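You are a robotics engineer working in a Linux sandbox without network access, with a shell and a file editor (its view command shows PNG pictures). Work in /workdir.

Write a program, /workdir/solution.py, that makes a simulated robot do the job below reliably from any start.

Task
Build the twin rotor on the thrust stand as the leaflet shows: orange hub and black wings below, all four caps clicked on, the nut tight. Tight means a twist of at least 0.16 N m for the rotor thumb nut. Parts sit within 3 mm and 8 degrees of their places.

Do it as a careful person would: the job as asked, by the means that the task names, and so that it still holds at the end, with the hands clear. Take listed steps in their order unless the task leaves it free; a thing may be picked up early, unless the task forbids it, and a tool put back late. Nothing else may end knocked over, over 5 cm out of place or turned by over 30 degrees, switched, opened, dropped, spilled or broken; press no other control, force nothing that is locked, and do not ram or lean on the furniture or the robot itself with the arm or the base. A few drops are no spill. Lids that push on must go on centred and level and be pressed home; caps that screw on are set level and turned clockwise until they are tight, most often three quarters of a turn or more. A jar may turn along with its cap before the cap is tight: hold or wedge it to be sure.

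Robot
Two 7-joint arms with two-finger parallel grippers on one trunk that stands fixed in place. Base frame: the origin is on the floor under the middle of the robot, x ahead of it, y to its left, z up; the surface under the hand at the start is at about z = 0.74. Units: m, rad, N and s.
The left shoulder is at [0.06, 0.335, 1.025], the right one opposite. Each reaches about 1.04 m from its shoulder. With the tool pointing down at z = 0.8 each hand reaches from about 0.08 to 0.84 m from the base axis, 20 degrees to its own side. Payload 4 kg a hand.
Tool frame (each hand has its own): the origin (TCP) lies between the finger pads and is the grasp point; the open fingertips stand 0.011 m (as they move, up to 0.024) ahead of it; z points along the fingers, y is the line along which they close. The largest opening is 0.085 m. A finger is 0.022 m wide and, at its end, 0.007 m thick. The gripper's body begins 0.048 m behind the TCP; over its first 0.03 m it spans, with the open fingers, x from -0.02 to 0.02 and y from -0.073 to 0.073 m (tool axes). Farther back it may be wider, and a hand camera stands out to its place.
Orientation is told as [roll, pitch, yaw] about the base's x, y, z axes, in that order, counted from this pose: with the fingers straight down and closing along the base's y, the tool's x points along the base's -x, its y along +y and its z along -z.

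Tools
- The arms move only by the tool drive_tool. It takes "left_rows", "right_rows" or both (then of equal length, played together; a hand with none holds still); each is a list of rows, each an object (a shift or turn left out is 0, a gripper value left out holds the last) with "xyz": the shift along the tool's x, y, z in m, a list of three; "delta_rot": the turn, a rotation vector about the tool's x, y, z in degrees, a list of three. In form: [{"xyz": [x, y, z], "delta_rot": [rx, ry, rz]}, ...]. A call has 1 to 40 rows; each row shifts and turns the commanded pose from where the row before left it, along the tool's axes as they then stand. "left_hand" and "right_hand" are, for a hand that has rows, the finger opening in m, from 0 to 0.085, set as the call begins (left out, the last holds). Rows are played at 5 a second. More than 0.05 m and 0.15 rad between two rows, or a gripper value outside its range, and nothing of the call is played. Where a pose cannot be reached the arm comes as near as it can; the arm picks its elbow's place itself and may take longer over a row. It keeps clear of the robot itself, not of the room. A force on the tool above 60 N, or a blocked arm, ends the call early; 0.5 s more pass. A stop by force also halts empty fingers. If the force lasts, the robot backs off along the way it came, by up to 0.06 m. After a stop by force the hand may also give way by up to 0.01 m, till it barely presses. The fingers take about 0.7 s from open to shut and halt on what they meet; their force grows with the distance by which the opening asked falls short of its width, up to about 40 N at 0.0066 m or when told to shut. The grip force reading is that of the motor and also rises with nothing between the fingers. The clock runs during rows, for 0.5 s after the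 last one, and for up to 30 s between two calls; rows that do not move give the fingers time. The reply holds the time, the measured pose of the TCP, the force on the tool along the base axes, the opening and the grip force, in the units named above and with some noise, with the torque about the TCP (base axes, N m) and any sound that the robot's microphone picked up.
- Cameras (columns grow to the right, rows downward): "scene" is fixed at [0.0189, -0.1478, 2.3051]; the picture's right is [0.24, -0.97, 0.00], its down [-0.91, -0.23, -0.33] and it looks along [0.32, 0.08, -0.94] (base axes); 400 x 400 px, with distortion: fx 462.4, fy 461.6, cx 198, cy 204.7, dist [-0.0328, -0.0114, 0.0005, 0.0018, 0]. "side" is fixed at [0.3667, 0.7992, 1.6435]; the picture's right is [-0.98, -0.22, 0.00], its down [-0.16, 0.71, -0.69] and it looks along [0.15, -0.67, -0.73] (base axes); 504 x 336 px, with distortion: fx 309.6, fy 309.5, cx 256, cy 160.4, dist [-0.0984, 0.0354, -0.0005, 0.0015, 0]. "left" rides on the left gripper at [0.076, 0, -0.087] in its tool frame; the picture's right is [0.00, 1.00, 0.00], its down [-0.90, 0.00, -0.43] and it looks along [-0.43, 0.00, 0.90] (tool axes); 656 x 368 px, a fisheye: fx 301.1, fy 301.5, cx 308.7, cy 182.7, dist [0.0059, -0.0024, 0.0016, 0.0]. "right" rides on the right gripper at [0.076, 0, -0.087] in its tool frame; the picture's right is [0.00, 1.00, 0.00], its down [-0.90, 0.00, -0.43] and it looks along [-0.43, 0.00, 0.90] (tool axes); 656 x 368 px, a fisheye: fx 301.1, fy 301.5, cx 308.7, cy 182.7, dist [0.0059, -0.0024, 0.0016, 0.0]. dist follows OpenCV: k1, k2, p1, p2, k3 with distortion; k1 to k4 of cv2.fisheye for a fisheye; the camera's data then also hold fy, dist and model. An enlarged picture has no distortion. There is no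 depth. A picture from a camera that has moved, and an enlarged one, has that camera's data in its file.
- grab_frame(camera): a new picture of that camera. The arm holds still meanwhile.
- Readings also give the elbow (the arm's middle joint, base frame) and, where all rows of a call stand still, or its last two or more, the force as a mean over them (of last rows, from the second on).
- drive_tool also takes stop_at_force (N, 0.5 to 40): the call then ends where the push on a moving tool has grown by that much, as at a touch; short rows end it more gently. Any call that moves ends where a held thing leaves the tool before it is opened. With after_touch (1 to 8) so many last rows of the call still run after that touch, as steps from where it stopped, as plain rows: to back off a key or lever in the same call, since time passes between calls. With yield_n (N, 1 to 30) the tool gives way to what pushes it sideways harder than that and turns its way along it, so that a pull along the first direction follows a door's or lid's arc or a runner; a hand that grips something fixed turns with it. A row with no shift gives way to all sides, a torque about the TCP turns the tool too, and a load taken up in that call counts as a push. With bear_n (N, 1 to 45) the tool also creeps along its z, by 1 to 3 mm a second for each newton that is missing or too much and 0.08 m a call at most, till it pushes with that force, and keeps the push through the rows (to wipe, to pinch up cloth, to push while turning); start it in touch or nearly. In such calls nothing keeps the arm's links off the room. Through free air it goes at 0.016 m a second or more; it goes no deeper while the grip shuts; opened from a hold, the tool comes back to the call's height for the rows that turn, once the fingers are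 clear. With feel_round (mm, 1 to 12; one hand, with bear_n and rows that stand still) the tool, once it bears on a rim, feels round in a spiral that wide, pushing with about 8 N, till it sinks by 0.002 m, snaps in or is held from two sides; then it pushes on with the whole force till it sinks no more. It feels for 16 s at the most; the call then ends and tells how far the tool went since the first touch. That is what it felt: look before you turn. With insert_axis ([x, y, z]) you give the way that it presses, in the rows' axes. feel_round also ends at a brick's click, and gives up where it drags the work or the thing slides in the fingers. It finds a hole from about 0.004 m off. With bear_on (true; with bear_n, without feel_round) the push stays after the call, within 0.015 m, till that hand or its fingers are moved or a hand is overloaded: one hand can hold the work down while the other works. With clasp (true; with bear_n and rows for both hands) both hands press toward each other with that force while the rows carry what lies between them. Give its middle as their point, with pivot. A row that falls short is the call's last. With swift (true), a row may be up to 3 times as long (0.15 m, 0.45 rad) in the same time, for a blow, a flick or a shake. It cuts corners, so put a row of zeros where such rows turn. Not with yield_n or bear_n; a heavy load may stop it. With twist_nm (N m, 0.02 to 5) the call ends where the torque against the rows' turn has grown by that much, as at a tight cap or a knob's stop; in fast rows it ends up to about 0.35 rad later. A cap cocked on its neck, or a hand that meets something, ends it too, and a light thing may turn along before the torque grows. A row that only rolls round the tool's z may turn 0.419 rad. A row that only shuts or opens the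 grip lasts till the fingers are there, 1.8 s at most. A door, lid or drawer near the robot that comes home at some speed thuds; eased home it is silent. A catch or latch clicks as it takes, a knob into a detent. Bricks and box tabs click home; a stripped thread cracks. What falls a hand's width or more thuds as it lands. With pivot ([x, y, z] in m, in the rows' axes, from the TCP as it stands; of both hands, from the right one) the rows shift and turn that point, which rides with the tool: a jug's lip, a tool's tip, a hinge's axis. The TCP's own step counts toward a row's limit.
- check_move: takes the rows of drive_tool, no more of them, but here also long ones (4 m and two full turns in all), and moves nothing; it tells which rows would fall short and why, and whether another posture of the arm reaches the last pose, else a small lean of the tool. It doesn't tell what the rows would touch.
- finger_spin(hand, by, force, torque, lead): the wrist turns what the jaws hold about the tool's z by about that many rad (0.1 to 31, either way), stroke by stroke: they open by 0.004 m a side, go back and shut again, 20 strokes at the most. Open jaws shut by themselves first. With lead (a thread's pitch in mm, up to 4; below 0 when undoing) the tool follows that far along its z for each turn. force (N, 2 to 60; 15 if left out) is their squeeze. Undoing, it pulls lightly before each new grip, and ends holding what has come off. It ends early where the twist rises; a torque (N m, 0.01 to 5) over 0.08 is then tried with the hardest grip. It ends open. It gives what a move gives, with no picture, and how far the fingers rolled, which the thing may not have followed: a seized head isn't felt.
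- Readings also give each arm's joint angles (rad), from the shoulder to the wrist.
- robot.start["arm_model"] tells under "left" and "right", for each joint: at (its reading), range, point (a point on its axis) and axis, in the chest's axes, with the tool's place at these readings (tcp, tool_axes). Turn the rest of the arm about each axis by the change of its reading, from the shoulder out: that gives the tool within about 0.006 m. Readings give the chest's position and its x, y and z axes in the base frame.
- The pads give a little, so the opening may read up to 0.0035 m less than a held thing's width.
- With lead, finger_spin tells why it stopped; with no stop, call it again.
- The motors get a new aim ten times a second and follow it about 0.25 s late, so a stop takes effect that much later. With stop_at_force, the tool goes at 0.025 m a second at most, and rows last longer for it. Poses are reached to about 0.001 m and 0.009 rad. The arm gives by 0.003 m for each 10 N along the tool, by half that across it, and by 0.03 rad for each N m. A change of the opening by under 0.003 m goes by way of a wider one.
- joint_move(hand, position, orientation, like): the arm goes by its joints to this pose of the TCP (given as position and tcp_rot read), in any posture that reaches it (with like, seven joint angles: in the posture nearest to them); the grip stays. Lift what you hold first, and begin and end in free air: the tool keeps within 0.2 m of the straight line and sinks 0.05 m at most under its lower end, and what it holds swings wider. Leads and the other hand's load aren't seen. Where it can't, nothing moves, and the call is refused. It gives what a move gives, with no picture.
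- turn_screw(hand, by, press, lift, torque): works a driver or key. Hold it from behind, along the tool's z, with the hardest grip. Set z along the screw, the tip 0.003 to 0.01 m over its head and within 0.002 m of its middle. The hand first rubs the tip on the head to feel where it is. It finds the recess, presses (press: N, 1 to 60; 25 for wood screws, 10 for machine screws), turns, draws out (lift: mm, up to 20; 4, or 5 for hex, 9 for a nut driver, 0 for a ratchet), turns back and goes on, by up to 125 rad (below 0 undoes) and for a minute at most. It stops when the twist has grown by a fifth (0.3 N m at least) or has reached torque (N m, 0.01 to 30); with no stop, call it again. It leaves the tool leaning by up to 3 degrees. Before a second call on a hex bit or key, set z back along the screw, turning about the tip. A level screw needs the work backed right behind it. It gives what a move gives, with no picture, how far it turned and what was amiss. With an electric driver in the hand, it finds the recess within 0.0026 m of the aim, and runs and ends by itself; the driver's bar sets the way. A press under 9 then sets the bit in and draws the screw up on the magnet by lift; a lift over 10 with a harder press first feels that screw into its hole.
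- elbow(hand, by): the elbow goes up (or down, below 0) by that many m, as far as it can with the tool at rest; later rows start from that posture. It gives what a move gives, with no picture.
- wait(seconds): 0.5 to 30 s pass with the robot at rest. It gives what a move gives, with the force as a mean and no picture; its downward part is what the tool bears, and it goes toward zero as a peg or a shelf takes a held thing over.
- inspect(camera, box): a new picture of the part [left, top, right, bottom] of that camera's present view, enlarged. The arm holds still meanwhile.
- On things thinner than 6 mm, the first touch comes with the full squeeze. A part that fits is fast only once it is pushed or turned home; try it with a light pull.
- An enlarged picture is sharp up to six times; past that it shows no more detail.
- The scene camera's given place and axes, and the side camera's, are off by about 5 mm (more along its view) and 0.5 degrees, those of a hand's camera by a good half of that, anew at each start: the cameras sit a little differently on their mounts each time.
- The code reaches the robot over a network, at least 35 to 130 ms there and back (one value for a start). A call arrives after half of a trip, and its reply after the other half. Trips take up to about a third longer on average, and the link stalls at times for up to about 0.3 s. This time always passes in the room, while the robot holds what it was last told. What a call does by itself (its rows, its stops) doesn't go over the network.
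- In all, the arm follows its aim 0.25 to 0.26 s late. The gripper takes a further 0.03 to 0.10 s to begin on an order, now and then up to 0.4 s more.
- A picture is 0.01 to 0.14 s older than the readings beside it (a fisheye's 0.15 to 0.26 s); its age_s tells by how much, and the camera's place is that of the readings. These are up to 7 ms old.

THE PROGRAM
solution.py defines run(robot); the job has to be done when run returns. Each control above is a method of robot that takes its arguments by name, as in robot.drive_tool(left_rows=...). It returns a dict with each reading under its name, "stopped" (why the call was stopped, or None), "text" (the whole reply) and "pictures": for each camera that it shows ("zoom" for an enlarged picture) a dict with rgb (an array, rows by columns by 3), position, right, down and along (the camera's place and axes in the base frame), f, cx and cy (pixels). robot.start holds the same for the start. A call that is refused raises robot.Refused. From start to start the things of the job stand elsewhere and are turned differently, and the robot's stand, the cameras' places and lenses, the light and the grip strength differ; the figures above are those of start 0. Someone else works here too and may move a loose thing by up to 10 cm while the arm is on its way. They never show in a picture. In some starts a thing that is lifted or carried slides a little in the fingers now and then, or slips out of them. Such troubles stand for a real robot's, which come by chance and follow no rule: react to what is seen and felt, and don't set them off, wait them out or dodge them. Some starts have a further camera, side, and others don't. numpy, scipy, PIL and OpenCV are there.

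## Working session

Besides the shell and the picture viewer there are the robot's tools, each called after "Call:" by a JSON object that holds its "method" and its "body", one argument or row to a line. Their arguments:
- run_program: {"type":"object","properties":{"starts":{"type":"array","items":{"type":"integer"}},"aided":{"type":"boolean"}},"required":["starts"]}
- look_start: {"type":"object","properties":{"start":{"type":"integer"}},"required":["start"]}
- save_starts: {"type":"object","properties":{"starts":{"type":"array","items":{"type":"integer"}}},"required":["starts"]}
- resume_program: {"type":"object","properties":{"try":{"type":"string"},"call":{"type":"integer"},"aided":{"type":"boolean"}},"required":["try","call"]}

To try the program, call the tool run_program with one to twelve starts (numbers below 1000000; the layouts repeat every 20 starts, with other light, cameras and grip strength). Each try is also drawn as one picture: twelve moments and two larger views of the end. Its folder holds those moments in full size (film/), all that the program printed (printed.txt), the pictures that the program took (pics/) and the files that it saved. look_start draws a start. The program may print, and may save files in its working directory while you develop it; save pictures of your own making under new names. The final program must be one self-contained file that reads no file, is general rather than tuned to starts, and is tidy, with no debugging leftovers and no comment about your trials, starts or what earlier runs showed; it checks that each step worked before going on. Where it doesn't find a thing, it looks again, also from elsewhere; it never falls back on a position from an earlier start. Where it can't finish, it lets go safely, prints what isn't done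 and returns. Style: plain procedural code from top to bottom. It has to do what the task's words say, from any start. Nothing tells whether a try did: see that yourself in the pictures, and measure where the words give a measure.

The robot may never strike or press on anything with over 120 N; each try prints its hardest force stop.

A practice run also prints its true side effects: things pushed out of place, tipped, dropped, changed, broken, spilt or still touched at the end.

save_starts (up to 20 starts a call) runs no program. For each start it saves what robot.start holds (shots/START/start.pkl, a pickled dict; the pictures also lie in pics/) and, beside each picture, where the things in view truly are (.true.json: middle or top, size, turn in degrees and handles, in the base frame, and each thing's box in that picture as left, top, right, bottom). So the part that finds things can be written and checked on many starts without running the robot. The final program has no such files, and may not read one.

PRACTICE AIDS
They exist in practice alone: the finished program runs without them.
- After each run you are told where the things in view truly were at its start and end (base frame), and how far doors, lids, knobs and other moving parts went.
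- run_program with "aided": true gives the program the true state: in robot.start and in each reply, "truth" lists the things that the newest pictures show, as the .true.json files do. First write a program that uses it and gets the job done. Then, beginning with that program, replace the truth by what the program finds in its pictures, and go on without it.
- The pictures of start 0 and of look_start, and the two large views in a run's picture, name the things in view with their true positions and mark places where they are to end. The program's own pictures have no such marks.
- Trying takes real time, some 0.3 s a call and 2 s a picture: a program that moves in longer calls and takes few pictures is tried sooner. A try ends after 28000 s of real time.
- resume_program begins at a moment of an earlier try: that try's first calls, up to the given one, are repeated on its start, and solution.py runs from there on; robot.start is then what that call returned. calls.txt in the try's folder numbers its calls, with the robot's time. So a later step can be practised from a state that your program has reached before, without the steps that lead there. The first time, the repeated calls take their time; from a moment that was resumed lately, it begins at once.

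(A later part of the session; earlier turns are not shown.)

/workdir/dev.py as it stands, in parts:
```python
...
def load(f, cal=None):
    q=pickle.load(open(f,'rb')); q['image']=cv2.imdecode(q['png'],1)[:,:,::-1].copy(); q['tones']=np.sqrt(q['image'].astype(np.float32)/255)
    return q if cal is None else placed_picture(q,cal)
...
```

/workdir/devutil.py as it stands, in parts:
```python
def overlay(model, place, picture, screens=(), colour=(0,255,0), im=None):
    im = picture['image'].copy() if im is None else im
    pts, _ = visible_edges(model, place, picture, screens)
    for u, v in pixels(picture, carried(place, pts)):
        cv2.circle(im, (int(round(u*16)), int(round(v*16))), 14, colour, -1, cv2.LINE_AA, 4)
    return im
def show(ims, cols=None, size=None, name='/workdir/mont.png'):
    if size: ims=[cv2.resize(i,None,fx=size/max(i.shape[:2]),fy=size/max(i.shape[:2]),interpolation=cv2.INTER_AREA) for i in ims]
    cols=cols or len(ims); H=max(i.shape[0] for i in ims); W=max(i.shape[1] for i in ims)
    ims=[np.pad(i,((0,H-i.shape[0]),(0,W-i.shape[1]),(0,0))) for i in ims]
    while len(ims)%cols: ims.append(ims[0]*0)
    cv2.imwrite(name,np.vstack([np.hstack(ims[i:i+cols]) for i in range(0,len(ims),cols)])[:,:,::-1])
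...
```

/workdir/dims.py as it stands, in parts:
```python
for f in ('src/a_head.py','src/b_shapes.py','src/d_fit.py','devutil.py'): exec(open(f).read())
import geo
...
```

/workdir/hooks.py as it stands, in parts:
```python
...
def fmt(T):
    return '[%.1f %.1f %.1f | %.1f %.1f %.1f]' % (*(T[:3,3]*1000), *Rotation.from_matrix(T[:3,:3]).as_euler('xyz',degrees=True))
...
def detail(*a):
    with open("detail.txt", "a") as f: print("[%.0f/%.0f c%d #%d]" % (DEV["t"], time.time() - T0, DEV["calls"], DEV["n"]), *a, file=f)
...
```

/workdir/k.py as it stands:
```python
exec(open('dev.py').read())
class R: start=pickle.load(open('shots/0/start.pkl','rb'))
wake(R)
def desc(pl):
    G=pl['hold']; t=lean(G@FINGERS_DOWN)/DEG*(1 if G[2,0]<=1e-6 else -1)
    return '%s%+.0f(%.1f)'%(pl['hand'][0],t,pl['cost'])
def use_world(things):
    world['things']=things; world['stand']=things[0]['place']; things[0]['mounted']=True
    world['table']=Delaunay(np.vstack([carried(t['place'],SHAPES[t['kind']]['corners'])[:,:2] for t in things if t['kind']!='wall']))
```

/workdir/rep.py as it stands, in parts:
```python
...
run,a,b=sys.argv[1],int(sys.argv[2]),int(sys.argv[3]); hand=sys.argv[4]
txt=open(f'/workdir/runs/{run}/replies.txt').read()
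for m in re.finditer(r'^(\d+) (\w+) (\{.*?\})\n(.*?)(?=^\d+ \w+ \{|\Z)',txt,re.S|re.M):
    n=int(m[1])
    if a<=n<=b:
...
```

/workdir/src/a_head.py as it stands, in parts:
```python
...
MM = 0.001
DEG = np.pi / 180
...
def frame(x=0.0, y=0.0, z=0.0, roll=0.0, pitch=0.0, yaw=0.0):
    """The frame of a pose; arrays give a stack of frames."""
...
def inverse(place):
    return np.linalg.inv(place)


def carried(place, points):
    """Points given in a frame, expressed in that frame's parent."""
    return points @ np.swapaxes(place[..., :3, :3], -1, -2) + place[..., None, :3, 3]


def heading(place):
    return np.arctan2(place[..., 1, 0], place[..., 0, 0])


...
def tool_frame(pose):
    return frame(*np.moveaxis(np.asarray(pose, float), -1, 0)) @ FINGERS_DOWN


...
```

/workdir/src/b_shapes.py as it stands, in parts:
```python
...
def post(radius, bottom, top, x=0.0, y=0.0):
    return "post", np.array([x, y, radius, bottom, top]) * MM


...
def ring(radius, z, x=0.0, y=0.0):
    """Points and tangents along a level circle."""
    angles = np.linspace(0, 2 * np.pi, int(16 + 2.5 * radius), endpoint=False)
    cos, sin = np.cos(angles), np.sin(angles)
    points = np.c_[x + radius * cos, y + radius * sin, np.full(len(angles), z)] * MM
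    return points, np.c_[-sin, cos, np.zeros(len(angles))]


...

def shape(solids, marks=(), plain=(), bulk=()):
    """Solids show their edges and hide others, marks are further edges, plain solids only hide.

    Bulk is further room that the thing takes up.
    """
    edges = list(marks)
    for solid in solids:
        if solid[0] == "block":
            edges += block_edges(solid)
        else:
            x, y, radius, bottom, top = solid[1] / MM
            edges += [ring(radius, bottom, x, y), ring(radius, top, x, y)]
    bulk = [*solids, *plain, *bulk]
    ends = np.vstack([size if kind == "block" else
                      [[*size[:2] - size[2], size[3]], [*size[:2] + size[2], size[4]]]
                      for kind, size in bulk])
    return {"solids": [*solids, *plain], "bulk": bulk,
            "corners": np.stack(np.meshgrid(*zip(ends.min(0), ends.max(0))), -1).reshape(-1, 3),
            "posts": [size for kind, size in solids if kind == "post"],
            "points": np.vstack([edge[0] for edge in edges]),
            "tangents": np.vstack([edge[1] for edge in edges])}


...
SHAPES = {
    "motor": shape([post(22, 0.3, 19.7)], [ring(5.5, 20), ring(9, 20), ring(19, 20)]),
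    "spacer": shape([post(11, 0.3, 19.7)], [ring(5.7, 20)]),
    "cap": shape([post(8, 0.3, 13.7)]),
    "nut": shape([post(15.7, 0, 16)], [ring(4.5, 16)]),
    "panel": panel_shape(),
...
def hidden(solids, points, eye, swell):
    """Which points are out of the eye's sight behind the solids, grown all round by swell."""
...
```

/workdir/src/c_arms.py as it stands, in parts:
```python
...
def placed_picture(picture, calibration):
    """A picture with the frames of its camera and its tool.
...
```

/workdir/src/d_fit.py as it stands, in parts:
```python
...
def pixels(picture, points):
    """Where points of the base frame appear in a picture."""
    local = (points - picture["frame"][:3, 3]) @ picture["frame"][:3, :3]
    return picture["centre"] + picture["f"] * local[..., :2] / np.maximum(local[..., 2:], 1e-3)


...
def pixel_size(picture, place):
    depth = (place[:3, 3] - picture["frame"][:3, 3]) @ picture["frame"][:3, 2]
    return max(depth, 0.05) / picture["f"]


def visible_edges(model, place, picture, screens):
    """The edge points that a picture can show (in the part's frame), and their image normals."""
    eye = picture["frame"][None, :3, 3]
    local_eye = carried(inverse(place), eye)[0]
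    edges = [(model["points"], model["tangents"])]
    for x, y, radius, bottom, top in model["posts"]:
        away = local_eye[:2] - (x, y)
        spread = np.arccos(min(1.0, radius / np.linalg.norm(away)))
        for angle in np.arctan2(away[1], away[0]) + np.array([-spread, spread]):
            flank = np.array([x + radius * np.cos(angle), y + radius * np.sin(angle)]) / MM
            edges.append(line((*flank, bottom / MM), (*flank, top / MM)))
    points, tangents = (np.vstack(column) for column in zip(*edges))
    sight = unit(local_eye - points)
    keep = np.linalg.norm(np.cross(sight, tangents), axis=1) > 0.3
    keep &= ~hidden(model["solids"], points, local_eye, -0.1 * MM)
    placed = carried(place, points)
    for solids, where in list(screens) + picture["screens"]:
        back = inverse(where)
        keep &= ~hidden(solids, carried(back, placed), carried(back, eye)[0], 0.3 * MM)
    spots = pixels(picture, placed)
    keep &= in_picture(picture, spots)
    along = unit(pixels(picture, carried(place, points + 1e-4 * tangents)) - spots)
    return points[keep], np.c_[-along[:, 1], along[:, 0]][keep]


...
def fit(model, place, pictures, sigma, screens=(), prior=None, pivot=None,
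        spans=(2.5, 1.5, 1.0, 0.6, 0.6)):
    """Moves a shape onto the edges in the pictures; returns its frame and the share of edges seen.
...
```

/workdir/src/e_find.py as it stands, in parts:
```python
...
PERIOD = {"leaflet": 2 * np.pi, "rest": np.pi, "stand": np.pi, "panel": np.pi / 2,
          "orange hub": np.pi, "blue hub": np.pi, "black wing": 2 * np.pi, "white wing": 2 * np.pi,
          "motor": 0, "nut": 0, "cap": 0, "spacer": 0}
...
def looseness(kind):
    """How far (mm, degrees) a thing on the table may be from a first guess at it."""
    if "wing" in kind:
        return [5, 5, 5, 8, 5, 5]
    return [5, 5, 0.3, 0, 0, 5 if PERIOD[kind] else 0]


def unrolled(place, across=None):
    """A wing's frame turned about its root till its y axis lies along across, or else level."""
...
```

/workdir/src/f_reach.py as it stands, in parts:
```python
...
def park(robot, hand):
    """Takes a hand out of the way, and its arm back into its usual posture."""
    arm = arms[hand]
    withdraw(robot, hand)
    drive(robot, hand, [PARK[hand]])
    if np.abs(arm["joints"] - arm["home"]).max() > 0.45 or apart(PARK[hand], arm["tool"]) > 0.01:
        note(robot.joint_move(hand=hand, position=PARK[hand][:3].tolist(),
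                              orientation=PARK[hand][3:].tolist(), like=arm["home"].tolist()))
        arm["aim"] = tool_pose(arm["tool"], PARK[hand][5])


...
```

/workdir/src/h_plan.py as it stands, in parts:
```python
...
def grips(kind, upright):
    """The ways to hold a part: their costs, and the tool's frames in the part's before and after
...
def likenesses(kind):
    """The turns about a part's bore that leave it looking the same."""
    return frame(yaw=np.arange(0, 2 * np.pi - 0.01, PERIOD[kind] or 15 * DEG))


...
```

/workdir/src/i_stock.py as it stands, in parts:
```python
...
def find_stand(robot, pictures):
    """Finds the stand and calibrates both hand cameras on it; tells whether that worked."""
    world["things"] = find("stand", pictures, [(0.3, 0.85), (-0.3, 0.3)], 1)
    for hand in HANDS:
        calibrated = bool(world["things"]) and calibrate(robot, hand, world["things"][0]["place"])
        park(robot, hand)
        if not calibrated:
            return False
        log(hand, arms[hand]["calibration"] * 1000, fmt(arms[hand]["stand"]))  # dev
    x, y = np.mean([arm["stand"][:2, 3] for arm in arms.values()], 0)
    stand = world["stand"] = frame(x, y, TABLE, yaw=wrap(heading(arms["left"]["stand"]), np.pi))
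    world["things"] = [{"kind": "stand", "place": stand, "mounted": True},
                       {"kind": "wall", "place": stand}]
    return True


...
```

```bash
cd /workdir && cat > held.py <<'EOF'
exec(open('k.py').read())
import re
def replies(run):
    txt=open(f'/workdir/runs/{run}/replies.txt').read(); out={}
    for m in re.finditer(r'^(\d+) (\w+) (\{.*?\})\n(.*?)(?=^\d+ \w+ \{|\Z)',txt,re.S|re.M): out[int(m[1])]=(m[2],m[3],m[4])
    return out
def tool_of(text,hand):
    g=lambda k: eval(re.search(hand+'_'+k+r': (\[.*?\])',text)[1])
    return tool_frame(np.r_[g('position'),g('tcp_rot')])
def parse(s):
    v=[float(x) for x in s.replace('|','').split()]; return frame(*np.array(v[:3])*MM,*np.array(v[3:])*DEG)
def cases(run):
    R=replies(run); out=[]
    for l in open(f'/workdir/runs/{run}/detail.txt'):
        m=re.match(r'\[\d+/\d+ c(\d+) #(\d+)\] (.*)',l)
        if not m: continue
        c,n,rest=int(m[1]),int(m[2]),m[3]
        if mm:=re.match(r'([a-z ]+) (left|right) tilt (\S+) grip (\d+)',rest): kind,hand,tilt,grip=mm[1],mm[2],float(mm[3]),int(mm[4]); first=True
        elif mm:=re.match(r' +seen \[(.*?)\]',rest): place=parse(mm[1]); seen_n=n
        elif re.match(r' +shut',rest):
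            if 'wing' in kind: place=unrolled(place)
            held=inverse(tool_of(R[c][2],hand))@place
            if 'wing' in kind: held=unrolled(held,np.array([0,1.,0]))
            else:
                hold=grips(kind,kind=='nut')[2][grip]
                T=held@(likenesses(kind) if PERIOD[kind] else frame(yaw=np.arange(360)*DEG))
                held=T[np.linalg.norm((T-inverse(hold))[:,:3,:3],axis=(1,2)).argmin()]
            held[1,3]=0
        elif re.match(r' +held',rest) and first:
            first=False
            out.append(dict(run=run,n=n,kind=kind,hand=hand,tilt=tilt,grip=grip,held=held,line=rest,seen_n=seen_n,place=place))
    return out
def pic(c,key='n'):
    q=load(f"/workdir/runs/{c['run']}/s{c[key]:03d}.pkl"); return placed_picture(q,q['calibration'])
CASES=[c for r in sorted(glob.glob('/workdir/runs/01[5-9]_*')+glob.glob('/workdir/runs/0[2-9][0-9]_*')) for c in cases(r.split('/')[-1])]
def crop(im,p,model,place,pad=1.5,size=400):
    uv=pixels(p,carried(place,model['corners'])); c=(uv.min(0)+uv.max(0))/2; h=np.ptp(uv,axis=0).max()/2*pad
    k=size/(2*h); M=np.array([[k,0,size/2-k*c[0]],[0,k,size/2-k*c[1]]])
    return cv2.warpAffine(im,M,(size,size),flags=cv2.INTER_CUBIC),M
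def view(c,places,pad=1.3,size=400,p=None,model=None):
    p=p or pic(c); m=model or SHAPES[c['kind']]
    im,M=crop(p['image'],p,m,places[0],pad,size)
    for pl,col in zip(places,[(0,255,0),(0,120,255),(255,0,255)]):
        pts,_=visible_edges(m,pl,p,())
        for u,v in pixels(p,carried(pl,pts))@M[:,:2].T+M[:,2]: cv2.circle(im,(int(u*16),int(v*16)),20,col,-1,cv2.LINE_AA,4)
    cv2.putText(im,'%s #%d %+d'%(c['run'][4:],c['n'],c['tilt']),(3,14),0,.5,(255,255,0),1)
    return im
EOF
cat > t1.py <<'EOF'
exec(open('held.py').read())
ims=[]
for c in CASES:
    if c['kind']=='cap':
        p=pic(c); ims.append(view(c,[p['tool']@c['held']],size=330,p=p)); print(c['run'],c['n'],c['tilt'],p['image'].shape,'%.3f'%(pixel_size(p,p['tool']@c['held'])*1000))
show(ims,5)
EOF
python t1.py
```

```text
Traceback (most recent call last):
  File "/workdir/t1.py", line 1, in <module>
    exec(open('held.py').read())
    ~~~~^^^^^^^^^^^^^^^^^^^^^^^^
  File "<string>", line 35, in <module>
  File "<string>", line 25, in cases
IndexError: index 5 is out of bounds for axis 0 with size 1
```

View /workdir/mont.png

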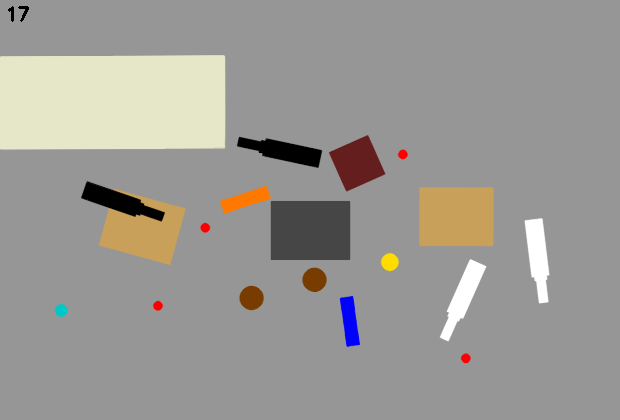

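```bash
cd /workdir && sed -i "s/grips(kind,kind=='nut')/grips(kind,False)/" held.py && python t1.py
```

```text
015_start0 38 -25.0 (656, 656, 3) 0.207
015_start0 41 25.0 (656, 656, 3) 0.192
015_start0 61 -15.0 (656, 656, 3) 0.206
015_start0 64 0.0 (656, 656, 3) 0.201
015_start0 77 0.0 (656, 656, 3) 0.202
015_start1 37 25.0 (656, 656, 3) 0.197
015_start1 40 25.0 (656, 656, 3) 0.200
015_start1 86 15.0 (656, 656, 3) 0.197
015_start1 89 25.0 (656, 656, 3) 0.201
015_start1 102 -15.0 (656, 656, 3) 0.210
015_start19 36 25.0 (656, 656, 3) 0.196
015_start19 39 25.0 (656, 656, 3) 0.202
015_start19 59 0.0 (656, 656, 3) 0.200
015_start19 62 38.0 (656, 656, 3) 0.202
015_start6 50 25.0 (656, 656, 3) 0.198
015_start6 53 25.0 (656, 656, 3) 0.201
015_start6 101 -15.0 (656, 656, 3) 0.210
015_start6 104 0.0 (656, 656, 3) 0.204
```

View /workdir/mont.png

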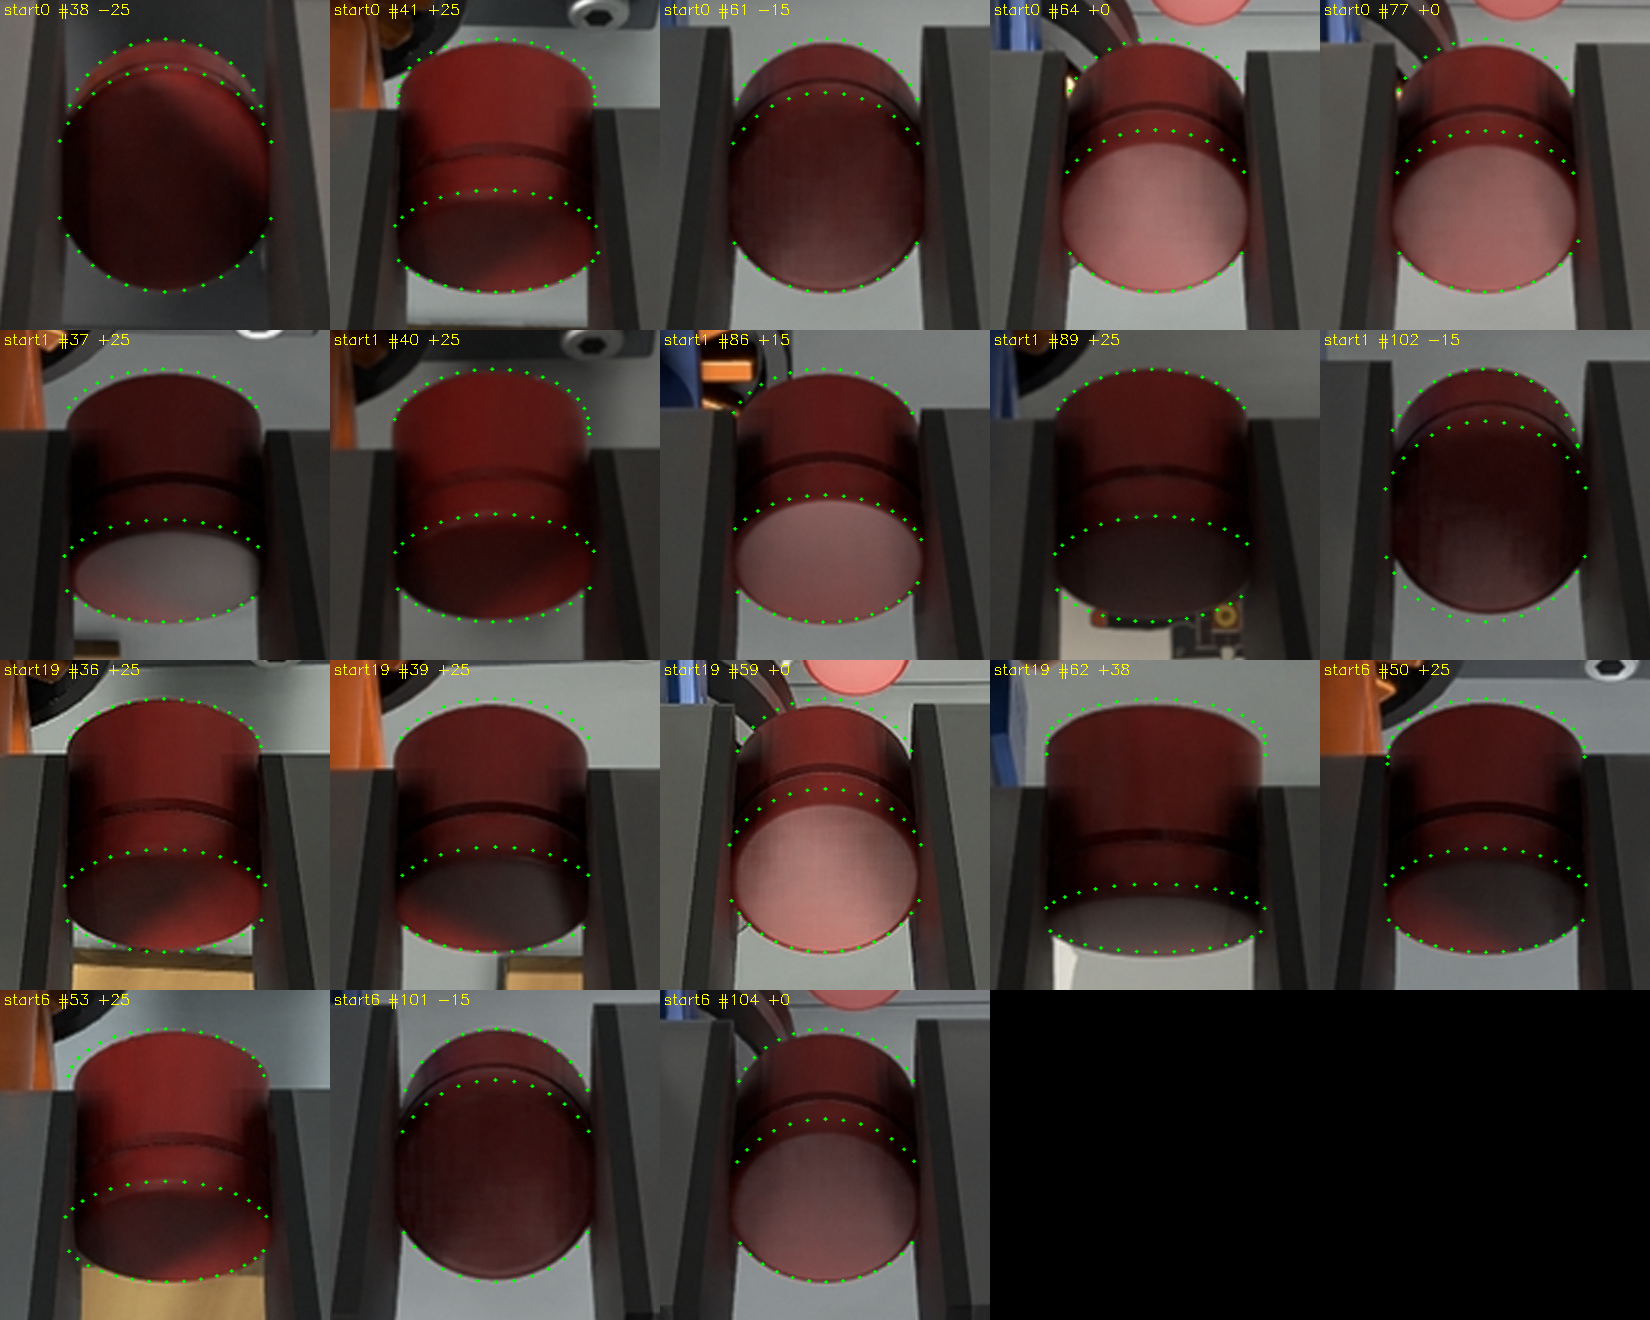

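```bash
cd /workdir && cat > t1.py <<'EOF'
exec(open('held.py').read())
ims=[]
for c in CASES:
    if c['kind'] in ('spacer','nut','motor'):
        p=pic(c); ims.append(view(c,[p['tool']@c['held']],size=330,p=p,pad=1.15))
show(ims,4)
ims=[]
for c in CASES:
    if 'wing' in c['kind']:
        p=pic(c); im=overlay(SHAPES[c['kind']],p['tool']@c['held'],p); cv2.putText(im,'%s #%d %+d'%(c['run'][4:],c['n'],c['tilt']),(3,24),0,.8,(255,255,0),2); ims.append(im)
show(ims,5,size=400,name='mont2.png')
EOF
python t1.py
```

```text
(no output)
```

View /workdir/mont.png

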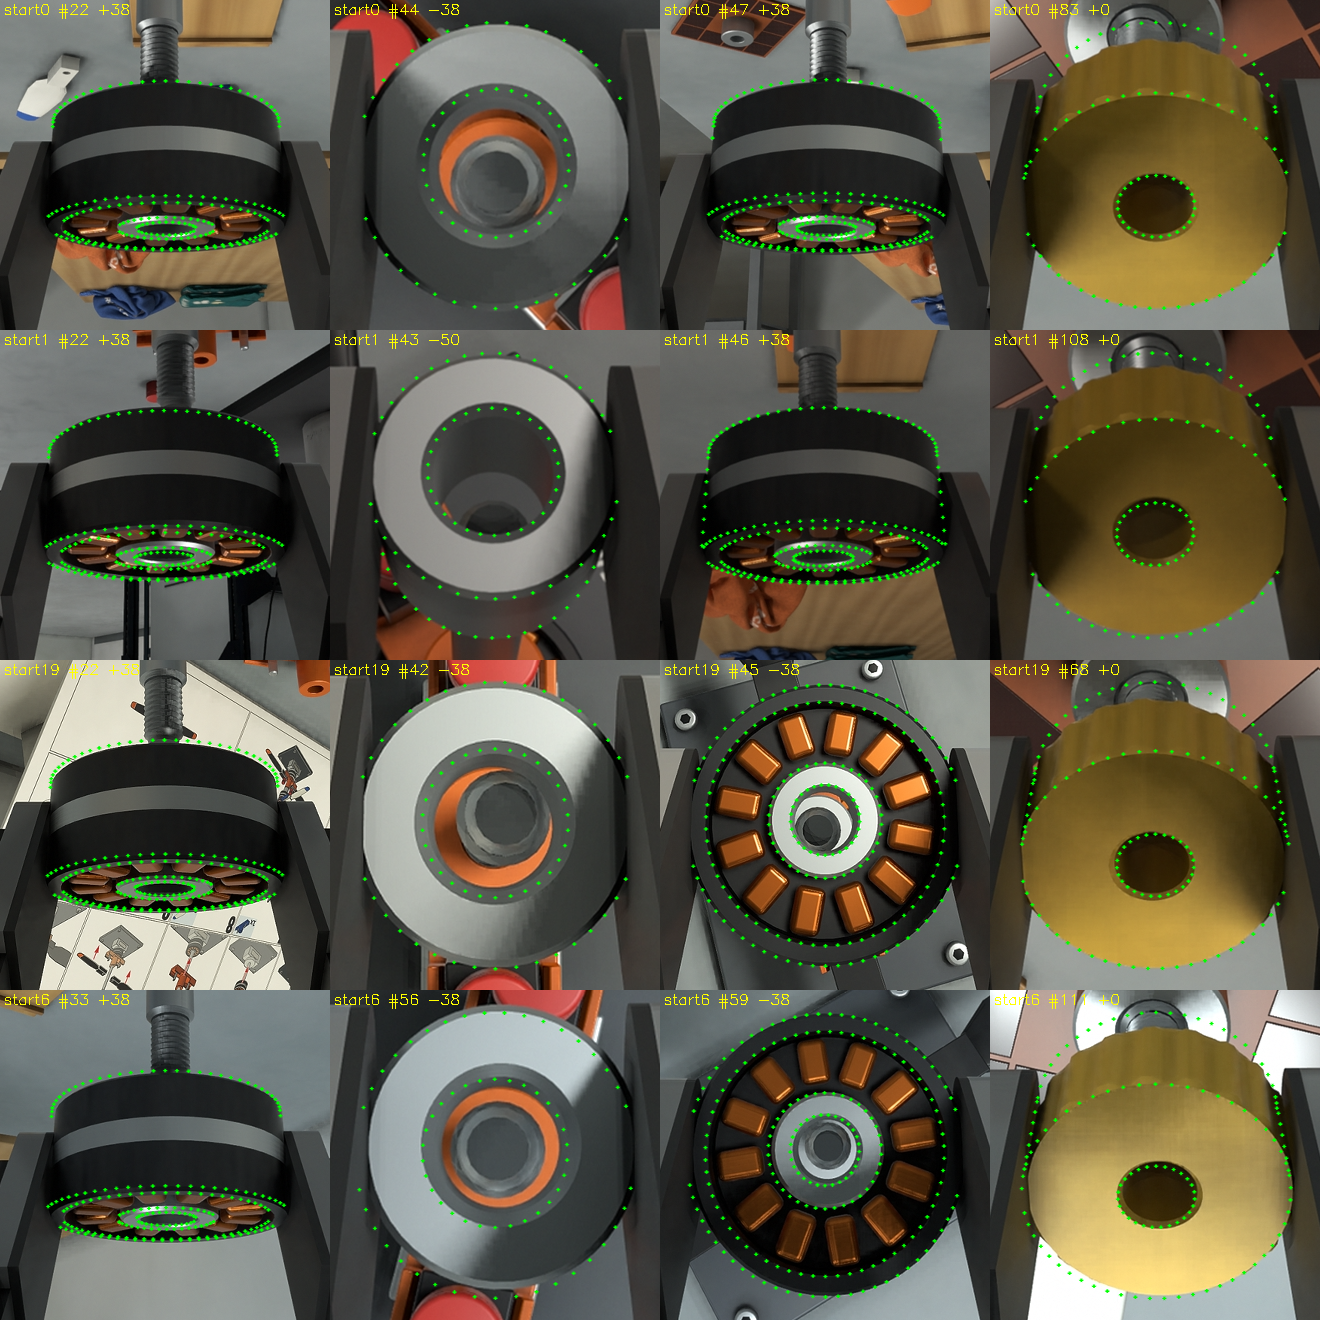

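View /workdir/mont2.png

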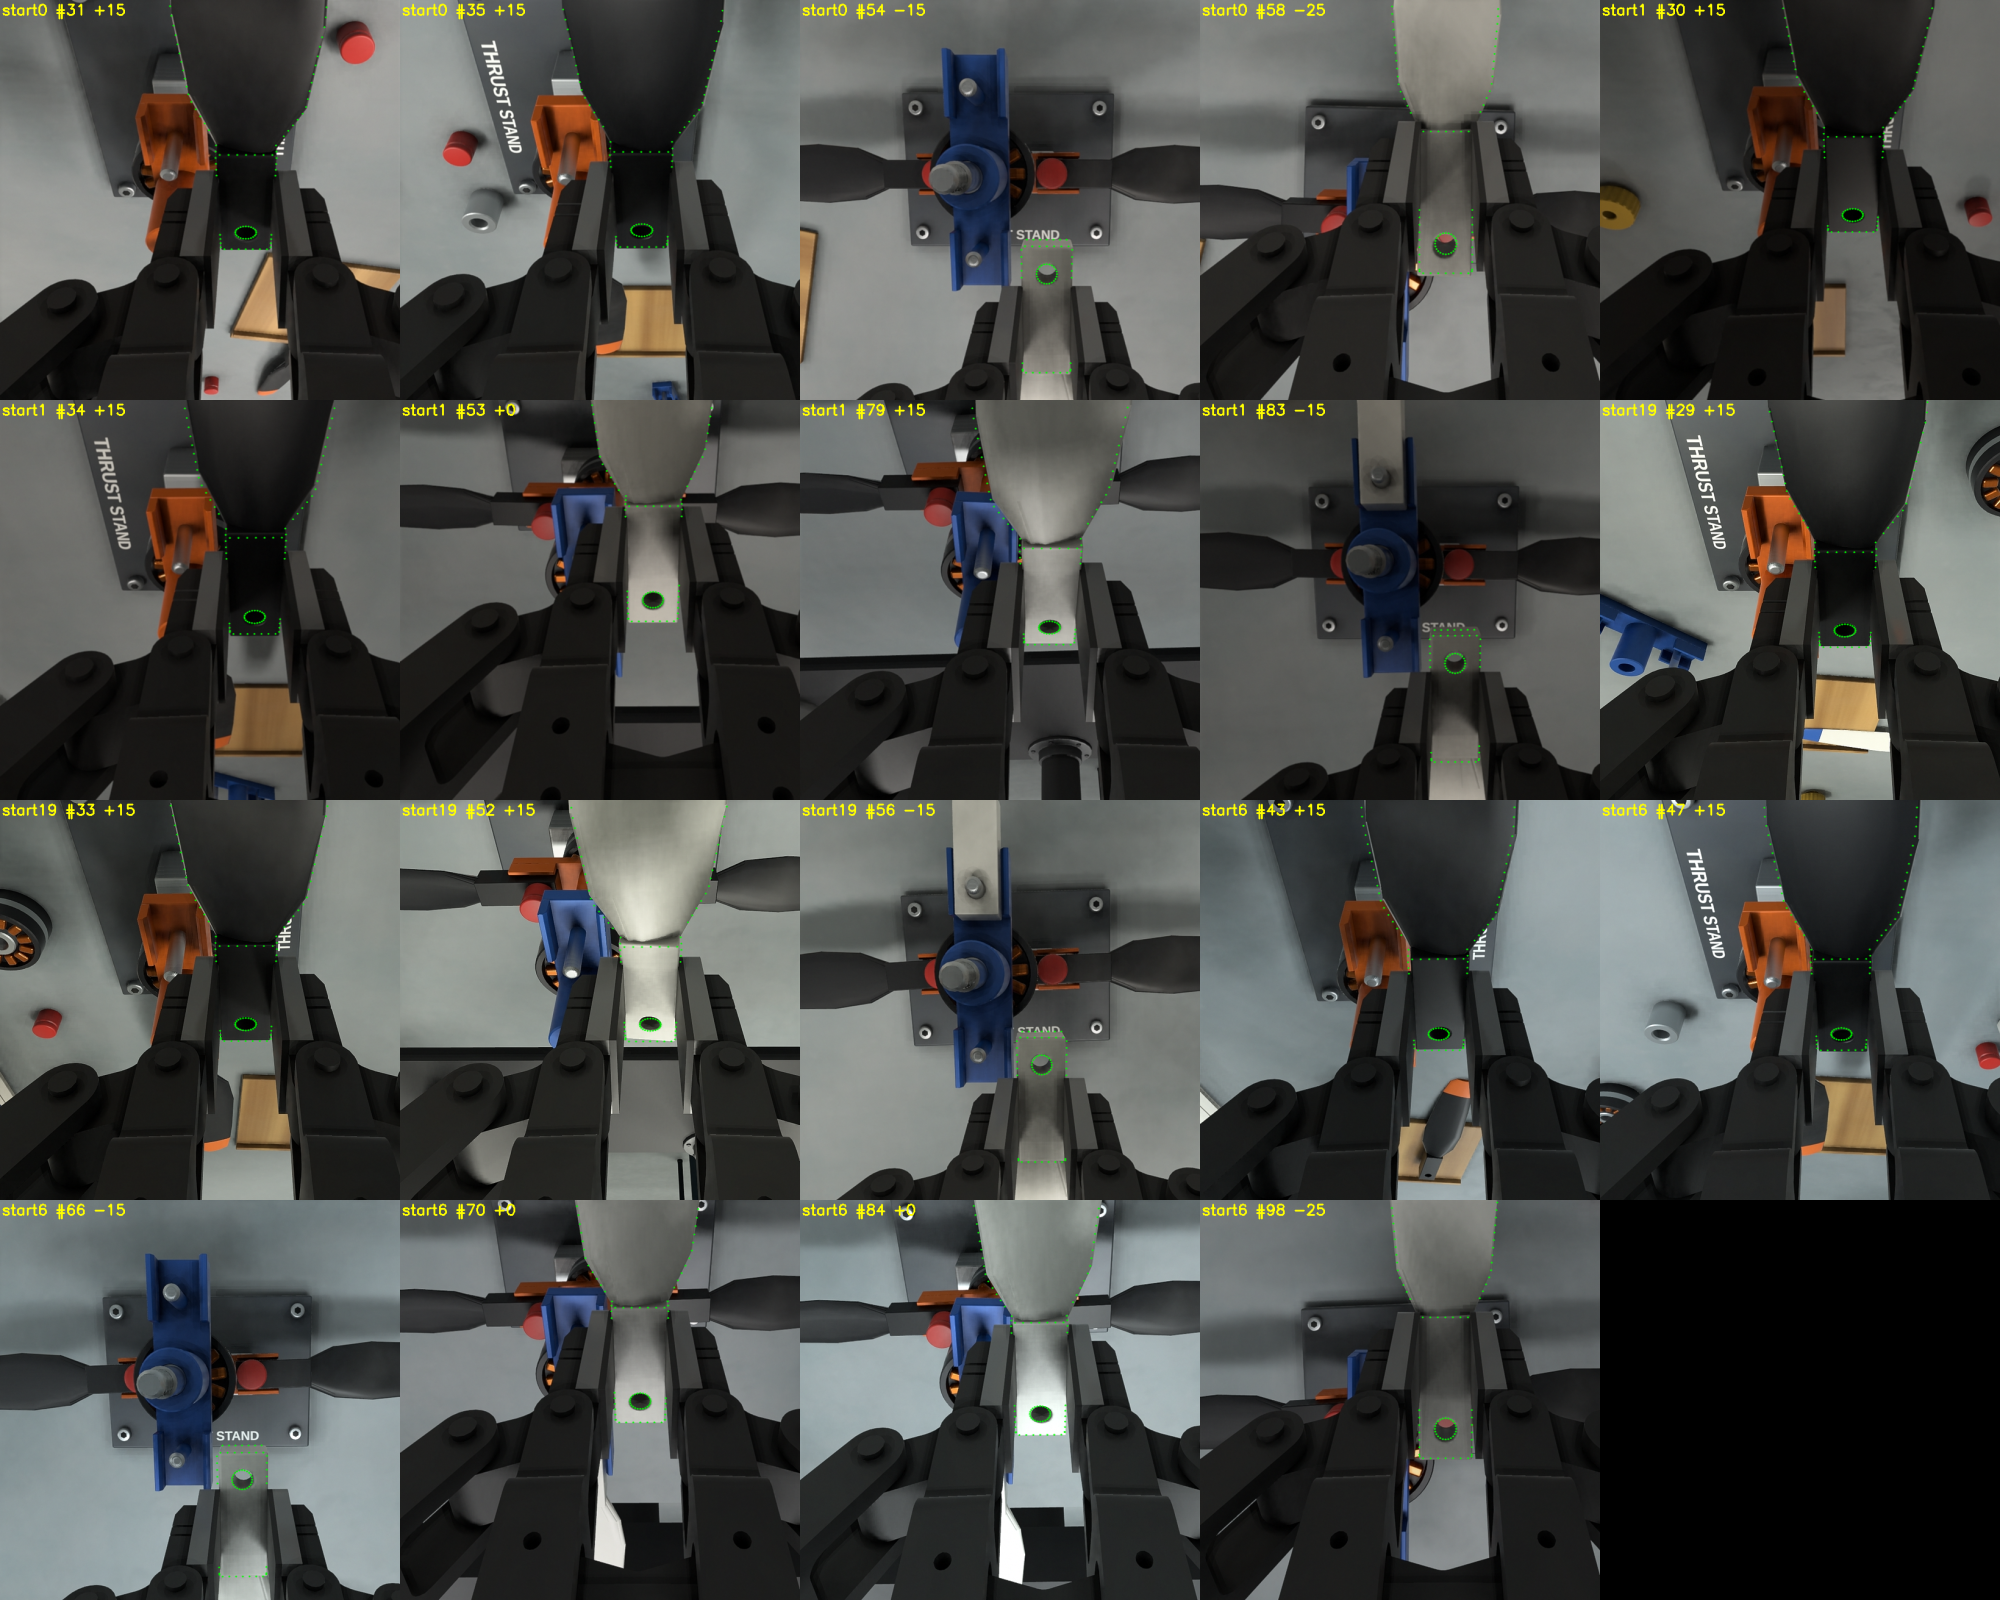

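```bash
cd /workdir && cat > t1.py <<'EOF'
exec(open('held.py').read())
ims=[]
for c in CASES:
    if c['kind'] in ('spacer','nut'):
        p=pic(c,'seen_n'); ims.append(view(c,[c['place']],size=330,p=p,pad=1.15))
for c in CASES:
    if c['kind'] in ('cap',) and len(ims)<15:
        p=pic(c,'seen_n'); ims.append(view(c,[c['place']],size=330,p=p,pad=1.15))
show(ims,5)
EOF
python t1.py; ls runs/015_start19/film
```

```text
00_0s.png
01_27s.png
02_70s.png
03_95s.png
04_156s.png
05_201s.png
06_288s.png
07_363s.png
08_459s.png
09_587s.png
10_861s.png
11_1024s.png
```

View /workdir/mont.png

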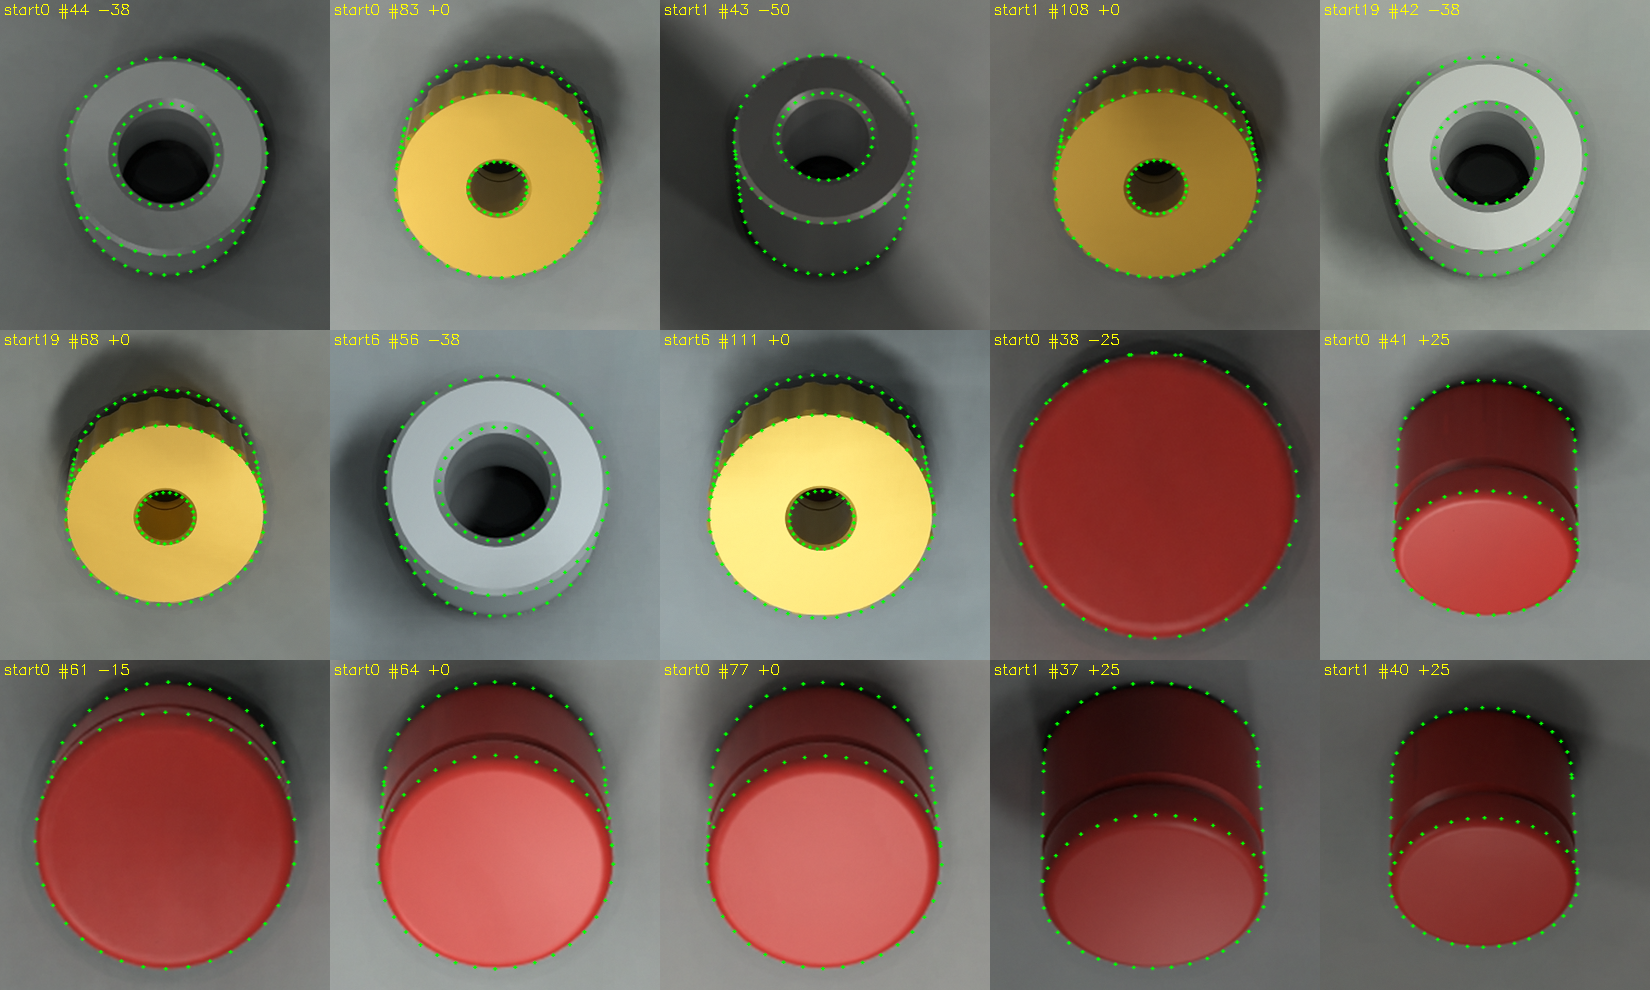

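```bash
cd /workdir && python - <<'EOF'
import re
s=open('src/b_shapes.py').read()
s=s.replace('''def shape(solids, marks=(), plain=(), bulk=()):
    """Solids show their edges and hide others, marks are further edges, plain solids only hide.

    Bulk is further room that the thing takes up.
    """''','''def shape(solids, marks=(), plain=(), bulk=(), dome=np.inf):
    """Solids show their edges and hide others, marks are further edges, plain solids only hide.

    Bulk is further room that the thing takes up. Above the height dome it is rounded, so that
    its edges show on the far side only.
    """''')
s=s.replace('''    return {"solids": [*solids, *plain], "bulk": bulk,''','''    return {"solids": [*solids, *plain], "bulk": bulk, "dome": dome * MM,''')
open('src/b_shapes.py','w').write(s)
s=open('src/d_fit.py').read()
s=s.replace('''    keep &= ~hidden(model["solids"], points, local_eye, -0.1 * MM)
''','''    keep &= (points[:, 2] < model["dome"]) | ((points * sight)[:, :2].sum(1) < 0)
    keep &= ~hidden(model["solids"], points, local_eye, -0.1 * MM)
''')
open('src/d_fit.py','w').write(s)
EOF
cat > t1.py <<'EOF'
exec(open('held.py').read())
def evaluate(kind, model, verbose=False):
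    out=[]
    for c in CASES:
        if c['kind']!=kind: continue
        if 'p' not in c: c['p']=pic(c); c['q']=pic(c,'seen_n')
        p,q=c['p'],c['q']
        place,s0=fit(model,c['place'],[q],looseness(kind),(),spans=(1.5,1,.6,.6))
        held=c['held'].copy(); T=c['held']
        # shift of the table fit, carried into the tool's frame
        held[:3,3]+=c['tool'][:3,:3].T@(place[:3,3]-c['place'][:3,3]); held[1,3]=0
        exp=p['tool']@held
        pads = frame(*(p['tool'] @ [0, 0, 0.012, 1])[:3], yaw=heading(p['tool'] @ frame(yaw=np.pi / 2)) - np.pi / 2)
        a,s1=fit(model,exp,[p],[.25,.3,.25,.2,.2,0],(),pivot=pads,spans=(1.5,1,.6,.5))
        b,s2=fit(model,a,[p],[2,.3,2,.5,3,0],(),pivot=pads,spans=(1.5,1,.6,.5,.5))
        d=inverse(exp)@b
        out.append(np.r_[d[:3,3]*1000,Rotation.from_matrix(d[:3,:3]).as_euler('xyz',degrees=True)[1],s0,s1,s2])
        if verbose: print(c['run'],c['n'],c['tilt'],fmt(inverse(exp)@a),out[-1].round(2))
    o=np.array(out); return np.r_[o[:,[0,2,3]].mean(0),np.sqrt((o[:,[0,2,3]]**2).mean(0)),o[:,4:].mean(0)].round(2)
if __name__=='__main__':
  print('old',evaluate('cap',SHAPES['cap']))
  for r in (7.8,7.9,8):
    for z0 in (0.3,.6):
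        for z1 in (13.3,13.6): print(r,z0,z1,evaluate('cap',shape([post(r,z0,z1)],dome=13)))
  print('old',evaluate('nut',SHAPES['nut']))
  for z0 in (2,3,4):
    for r in (15.5,15.7):
      for ri in (4.6,4.9): print(z0,r,ri,evaluate('nut',shape([post(r,z0,16)],[ring(ri,16)])))
  print('old',evaluate('spacer',SHAPES['spacer']))
  for r in (6.2,6.35):
    for name,m in dict(a=shape([post(11,.5,19.5)],[ring(r,20)]),b=shape([post(11,.5,19.4)],[ring(r,20),ring(10.4,20)]),c=shape([post(11,.5,19.4)],[ring(r,20),ring(10.4,20),ring(5.4,19.1)]),d=shape([],[ring(r,20),ring(10.4,20),ring(11,.5)],[post(11,.5,19.4)])).items(): print(r,name,evaluate('spacer',m))
EOF
sed -i "s/held=inverse(tool_of(R\[c\]\[2\],hand))@place/tool=tool_of(R[c][2],hand); held=inverse(tool)@place/; s/seen_n=seen_n,place=place/seen_n=seen_n,place=place,tool=tool/" held.py; time python t1.py
```

```text
old [-0.44 -0.41 -0.88  0.75  0.67  1.25  0.97  0.81  0.89]
7.8 0.3 13.3 [0.07 0.42 0.44 0.3  0.52 0.71 0.99 0.98 0.99]
7.8 0.3 13.6 [-0.31  0.    0.16  0.41  0.29  0.31  0.99  0.98  0.98]
7.8 0.6 13.3 [0.32 0.64 0.6  0.54 0.72 0.96 0.96 0.92 0.98]
7.8 0.6 13.6 [-0.01  0.24  0.39  0.27  0.39  0.62  0.99  0.98  0.99]
7.9 0.3 13.3 [-0.16  0.09  0.34  0.29  0.3   0.59  0.99  0.98  0.99]
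7.9 0.3 13.6 [-0.54 -0.27  0.06  0.67  0.36  0.42  1.    0.96  0.99]
7.9 0.6 13.3 [0.13 0.33 0.54 0.29 0.45 0.85 0.99 0.96 0.98]
7.9 0.6 13.6 [-0.25 -0.08  0.28  0.36  0.28  0.54  0.99  0.98  0.99]
8 0.3 13.3 [-0.38 -0.18  0.22  0.53  0.37  0.68  0.99  0.97  0.99]
8 0.3 13.6 [-0.69 -0.5  -0.12  0.89  0.59  0.77  0.99  0.91  0.99]
8 0.6 13.3 [-0.09  0.03  0.46  0.24  0.35  0.87  0.99  0.97  0.98]
8 0.6 13.6 [-0.44 -0.33  0.14  0.59  0.45  0.69  0.99  0.96  0.98]
old [-0.26 -0.62 -0.5   0.3   0.64  0.51  0.86  0.78  0.82]
2 15.5 4.6 [-0.24 -0.29  0.34  0.27  0.45  0.45  0.91  0.88  0.89]
2 15.5 4.9 [-0.25 -0.28  0.25  0.35  0.38  0.33  0.91  0.9   0.88]
2 15.7 4.6 [-0.45 -0.94 -0.17  0.56  0.96  0.26  0.84  0.8   0.89]
2 15.7 4.9 [-0.38 -0.82 -0.3   0.47  0.84  0.37  0.9   0.85  0.9 ]
3 15.5 4.6 [-0.5  -0.5   0.5   0.59  0.53  0.51  0.96  0.93  0.96]
3 15.5 4.9 [-0.41 -0.41  0.35  0.52  0.44  0.36  0.96  0.94  0.96]
3 15.7 4.6 [-0.76 -1.18  0.03  0.8   1.18  0.16  0.92  0.83  0.94]
3 15.7 4.9 [-0.71 -1.09 -0.04  0.76  1.1   0.19  0.96  0.89  0.96]
4 15.5 4.6 [ 0.17  0.11 -0.13  0.27  0.21  0.16  0.94  0.95  0.97]
4 15.5 4.9 [ 0.26  0.22 -0.31  0.35  0.27  0.33  0.93  0.96  0.98]
4 15.7 4.6 [-0.29 -0.65 -0.5   0.37  0.65  0.5   0.91  0.92  0.97]
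4 15.7 4.9 [-0.16 -0.55 -0.61  0.33  0.56  0.61  0.96  0.95  0.98]
old [-0.05 -0.09 -0.41  0.21  0.27  0.78  0.74  0.6   0.65]
6.2 a [-0.2   0.29  0.05  0.41  0.38  0.06  0.85  0.84  0.94]
6.2 b [-0.18  0.41  0.09  0.41  0.43  0.1   0.85  0.85  0.92]
6.2 c [-0.18  0.41  0.09  0.41  0.43  0.1   0.85  0.85  0.92]
6.2 d [-0.15  0.59  0.14  0.41  0.61  0.16  0.9   0.86  0.94]
6.35 a [-0.23 -0.35 -0.03  0.39  0.55  0.2   0.86  0.84  0.91]
6.35 b [-0.2   0.09  0.09  0.4   0.16  0.12  0.85  0.85  0.92]
6.35 c [-0.2   0.09  0.09  0.4   0.16  0.12  0.85  0.85  0.92]
6.35 d [-0.16  0.12  0.06  0.39  0.17  0.06  0.9   0.85  0.95]
real	0m17.369s
user	0m16.985s
sys	0m0.522s
```

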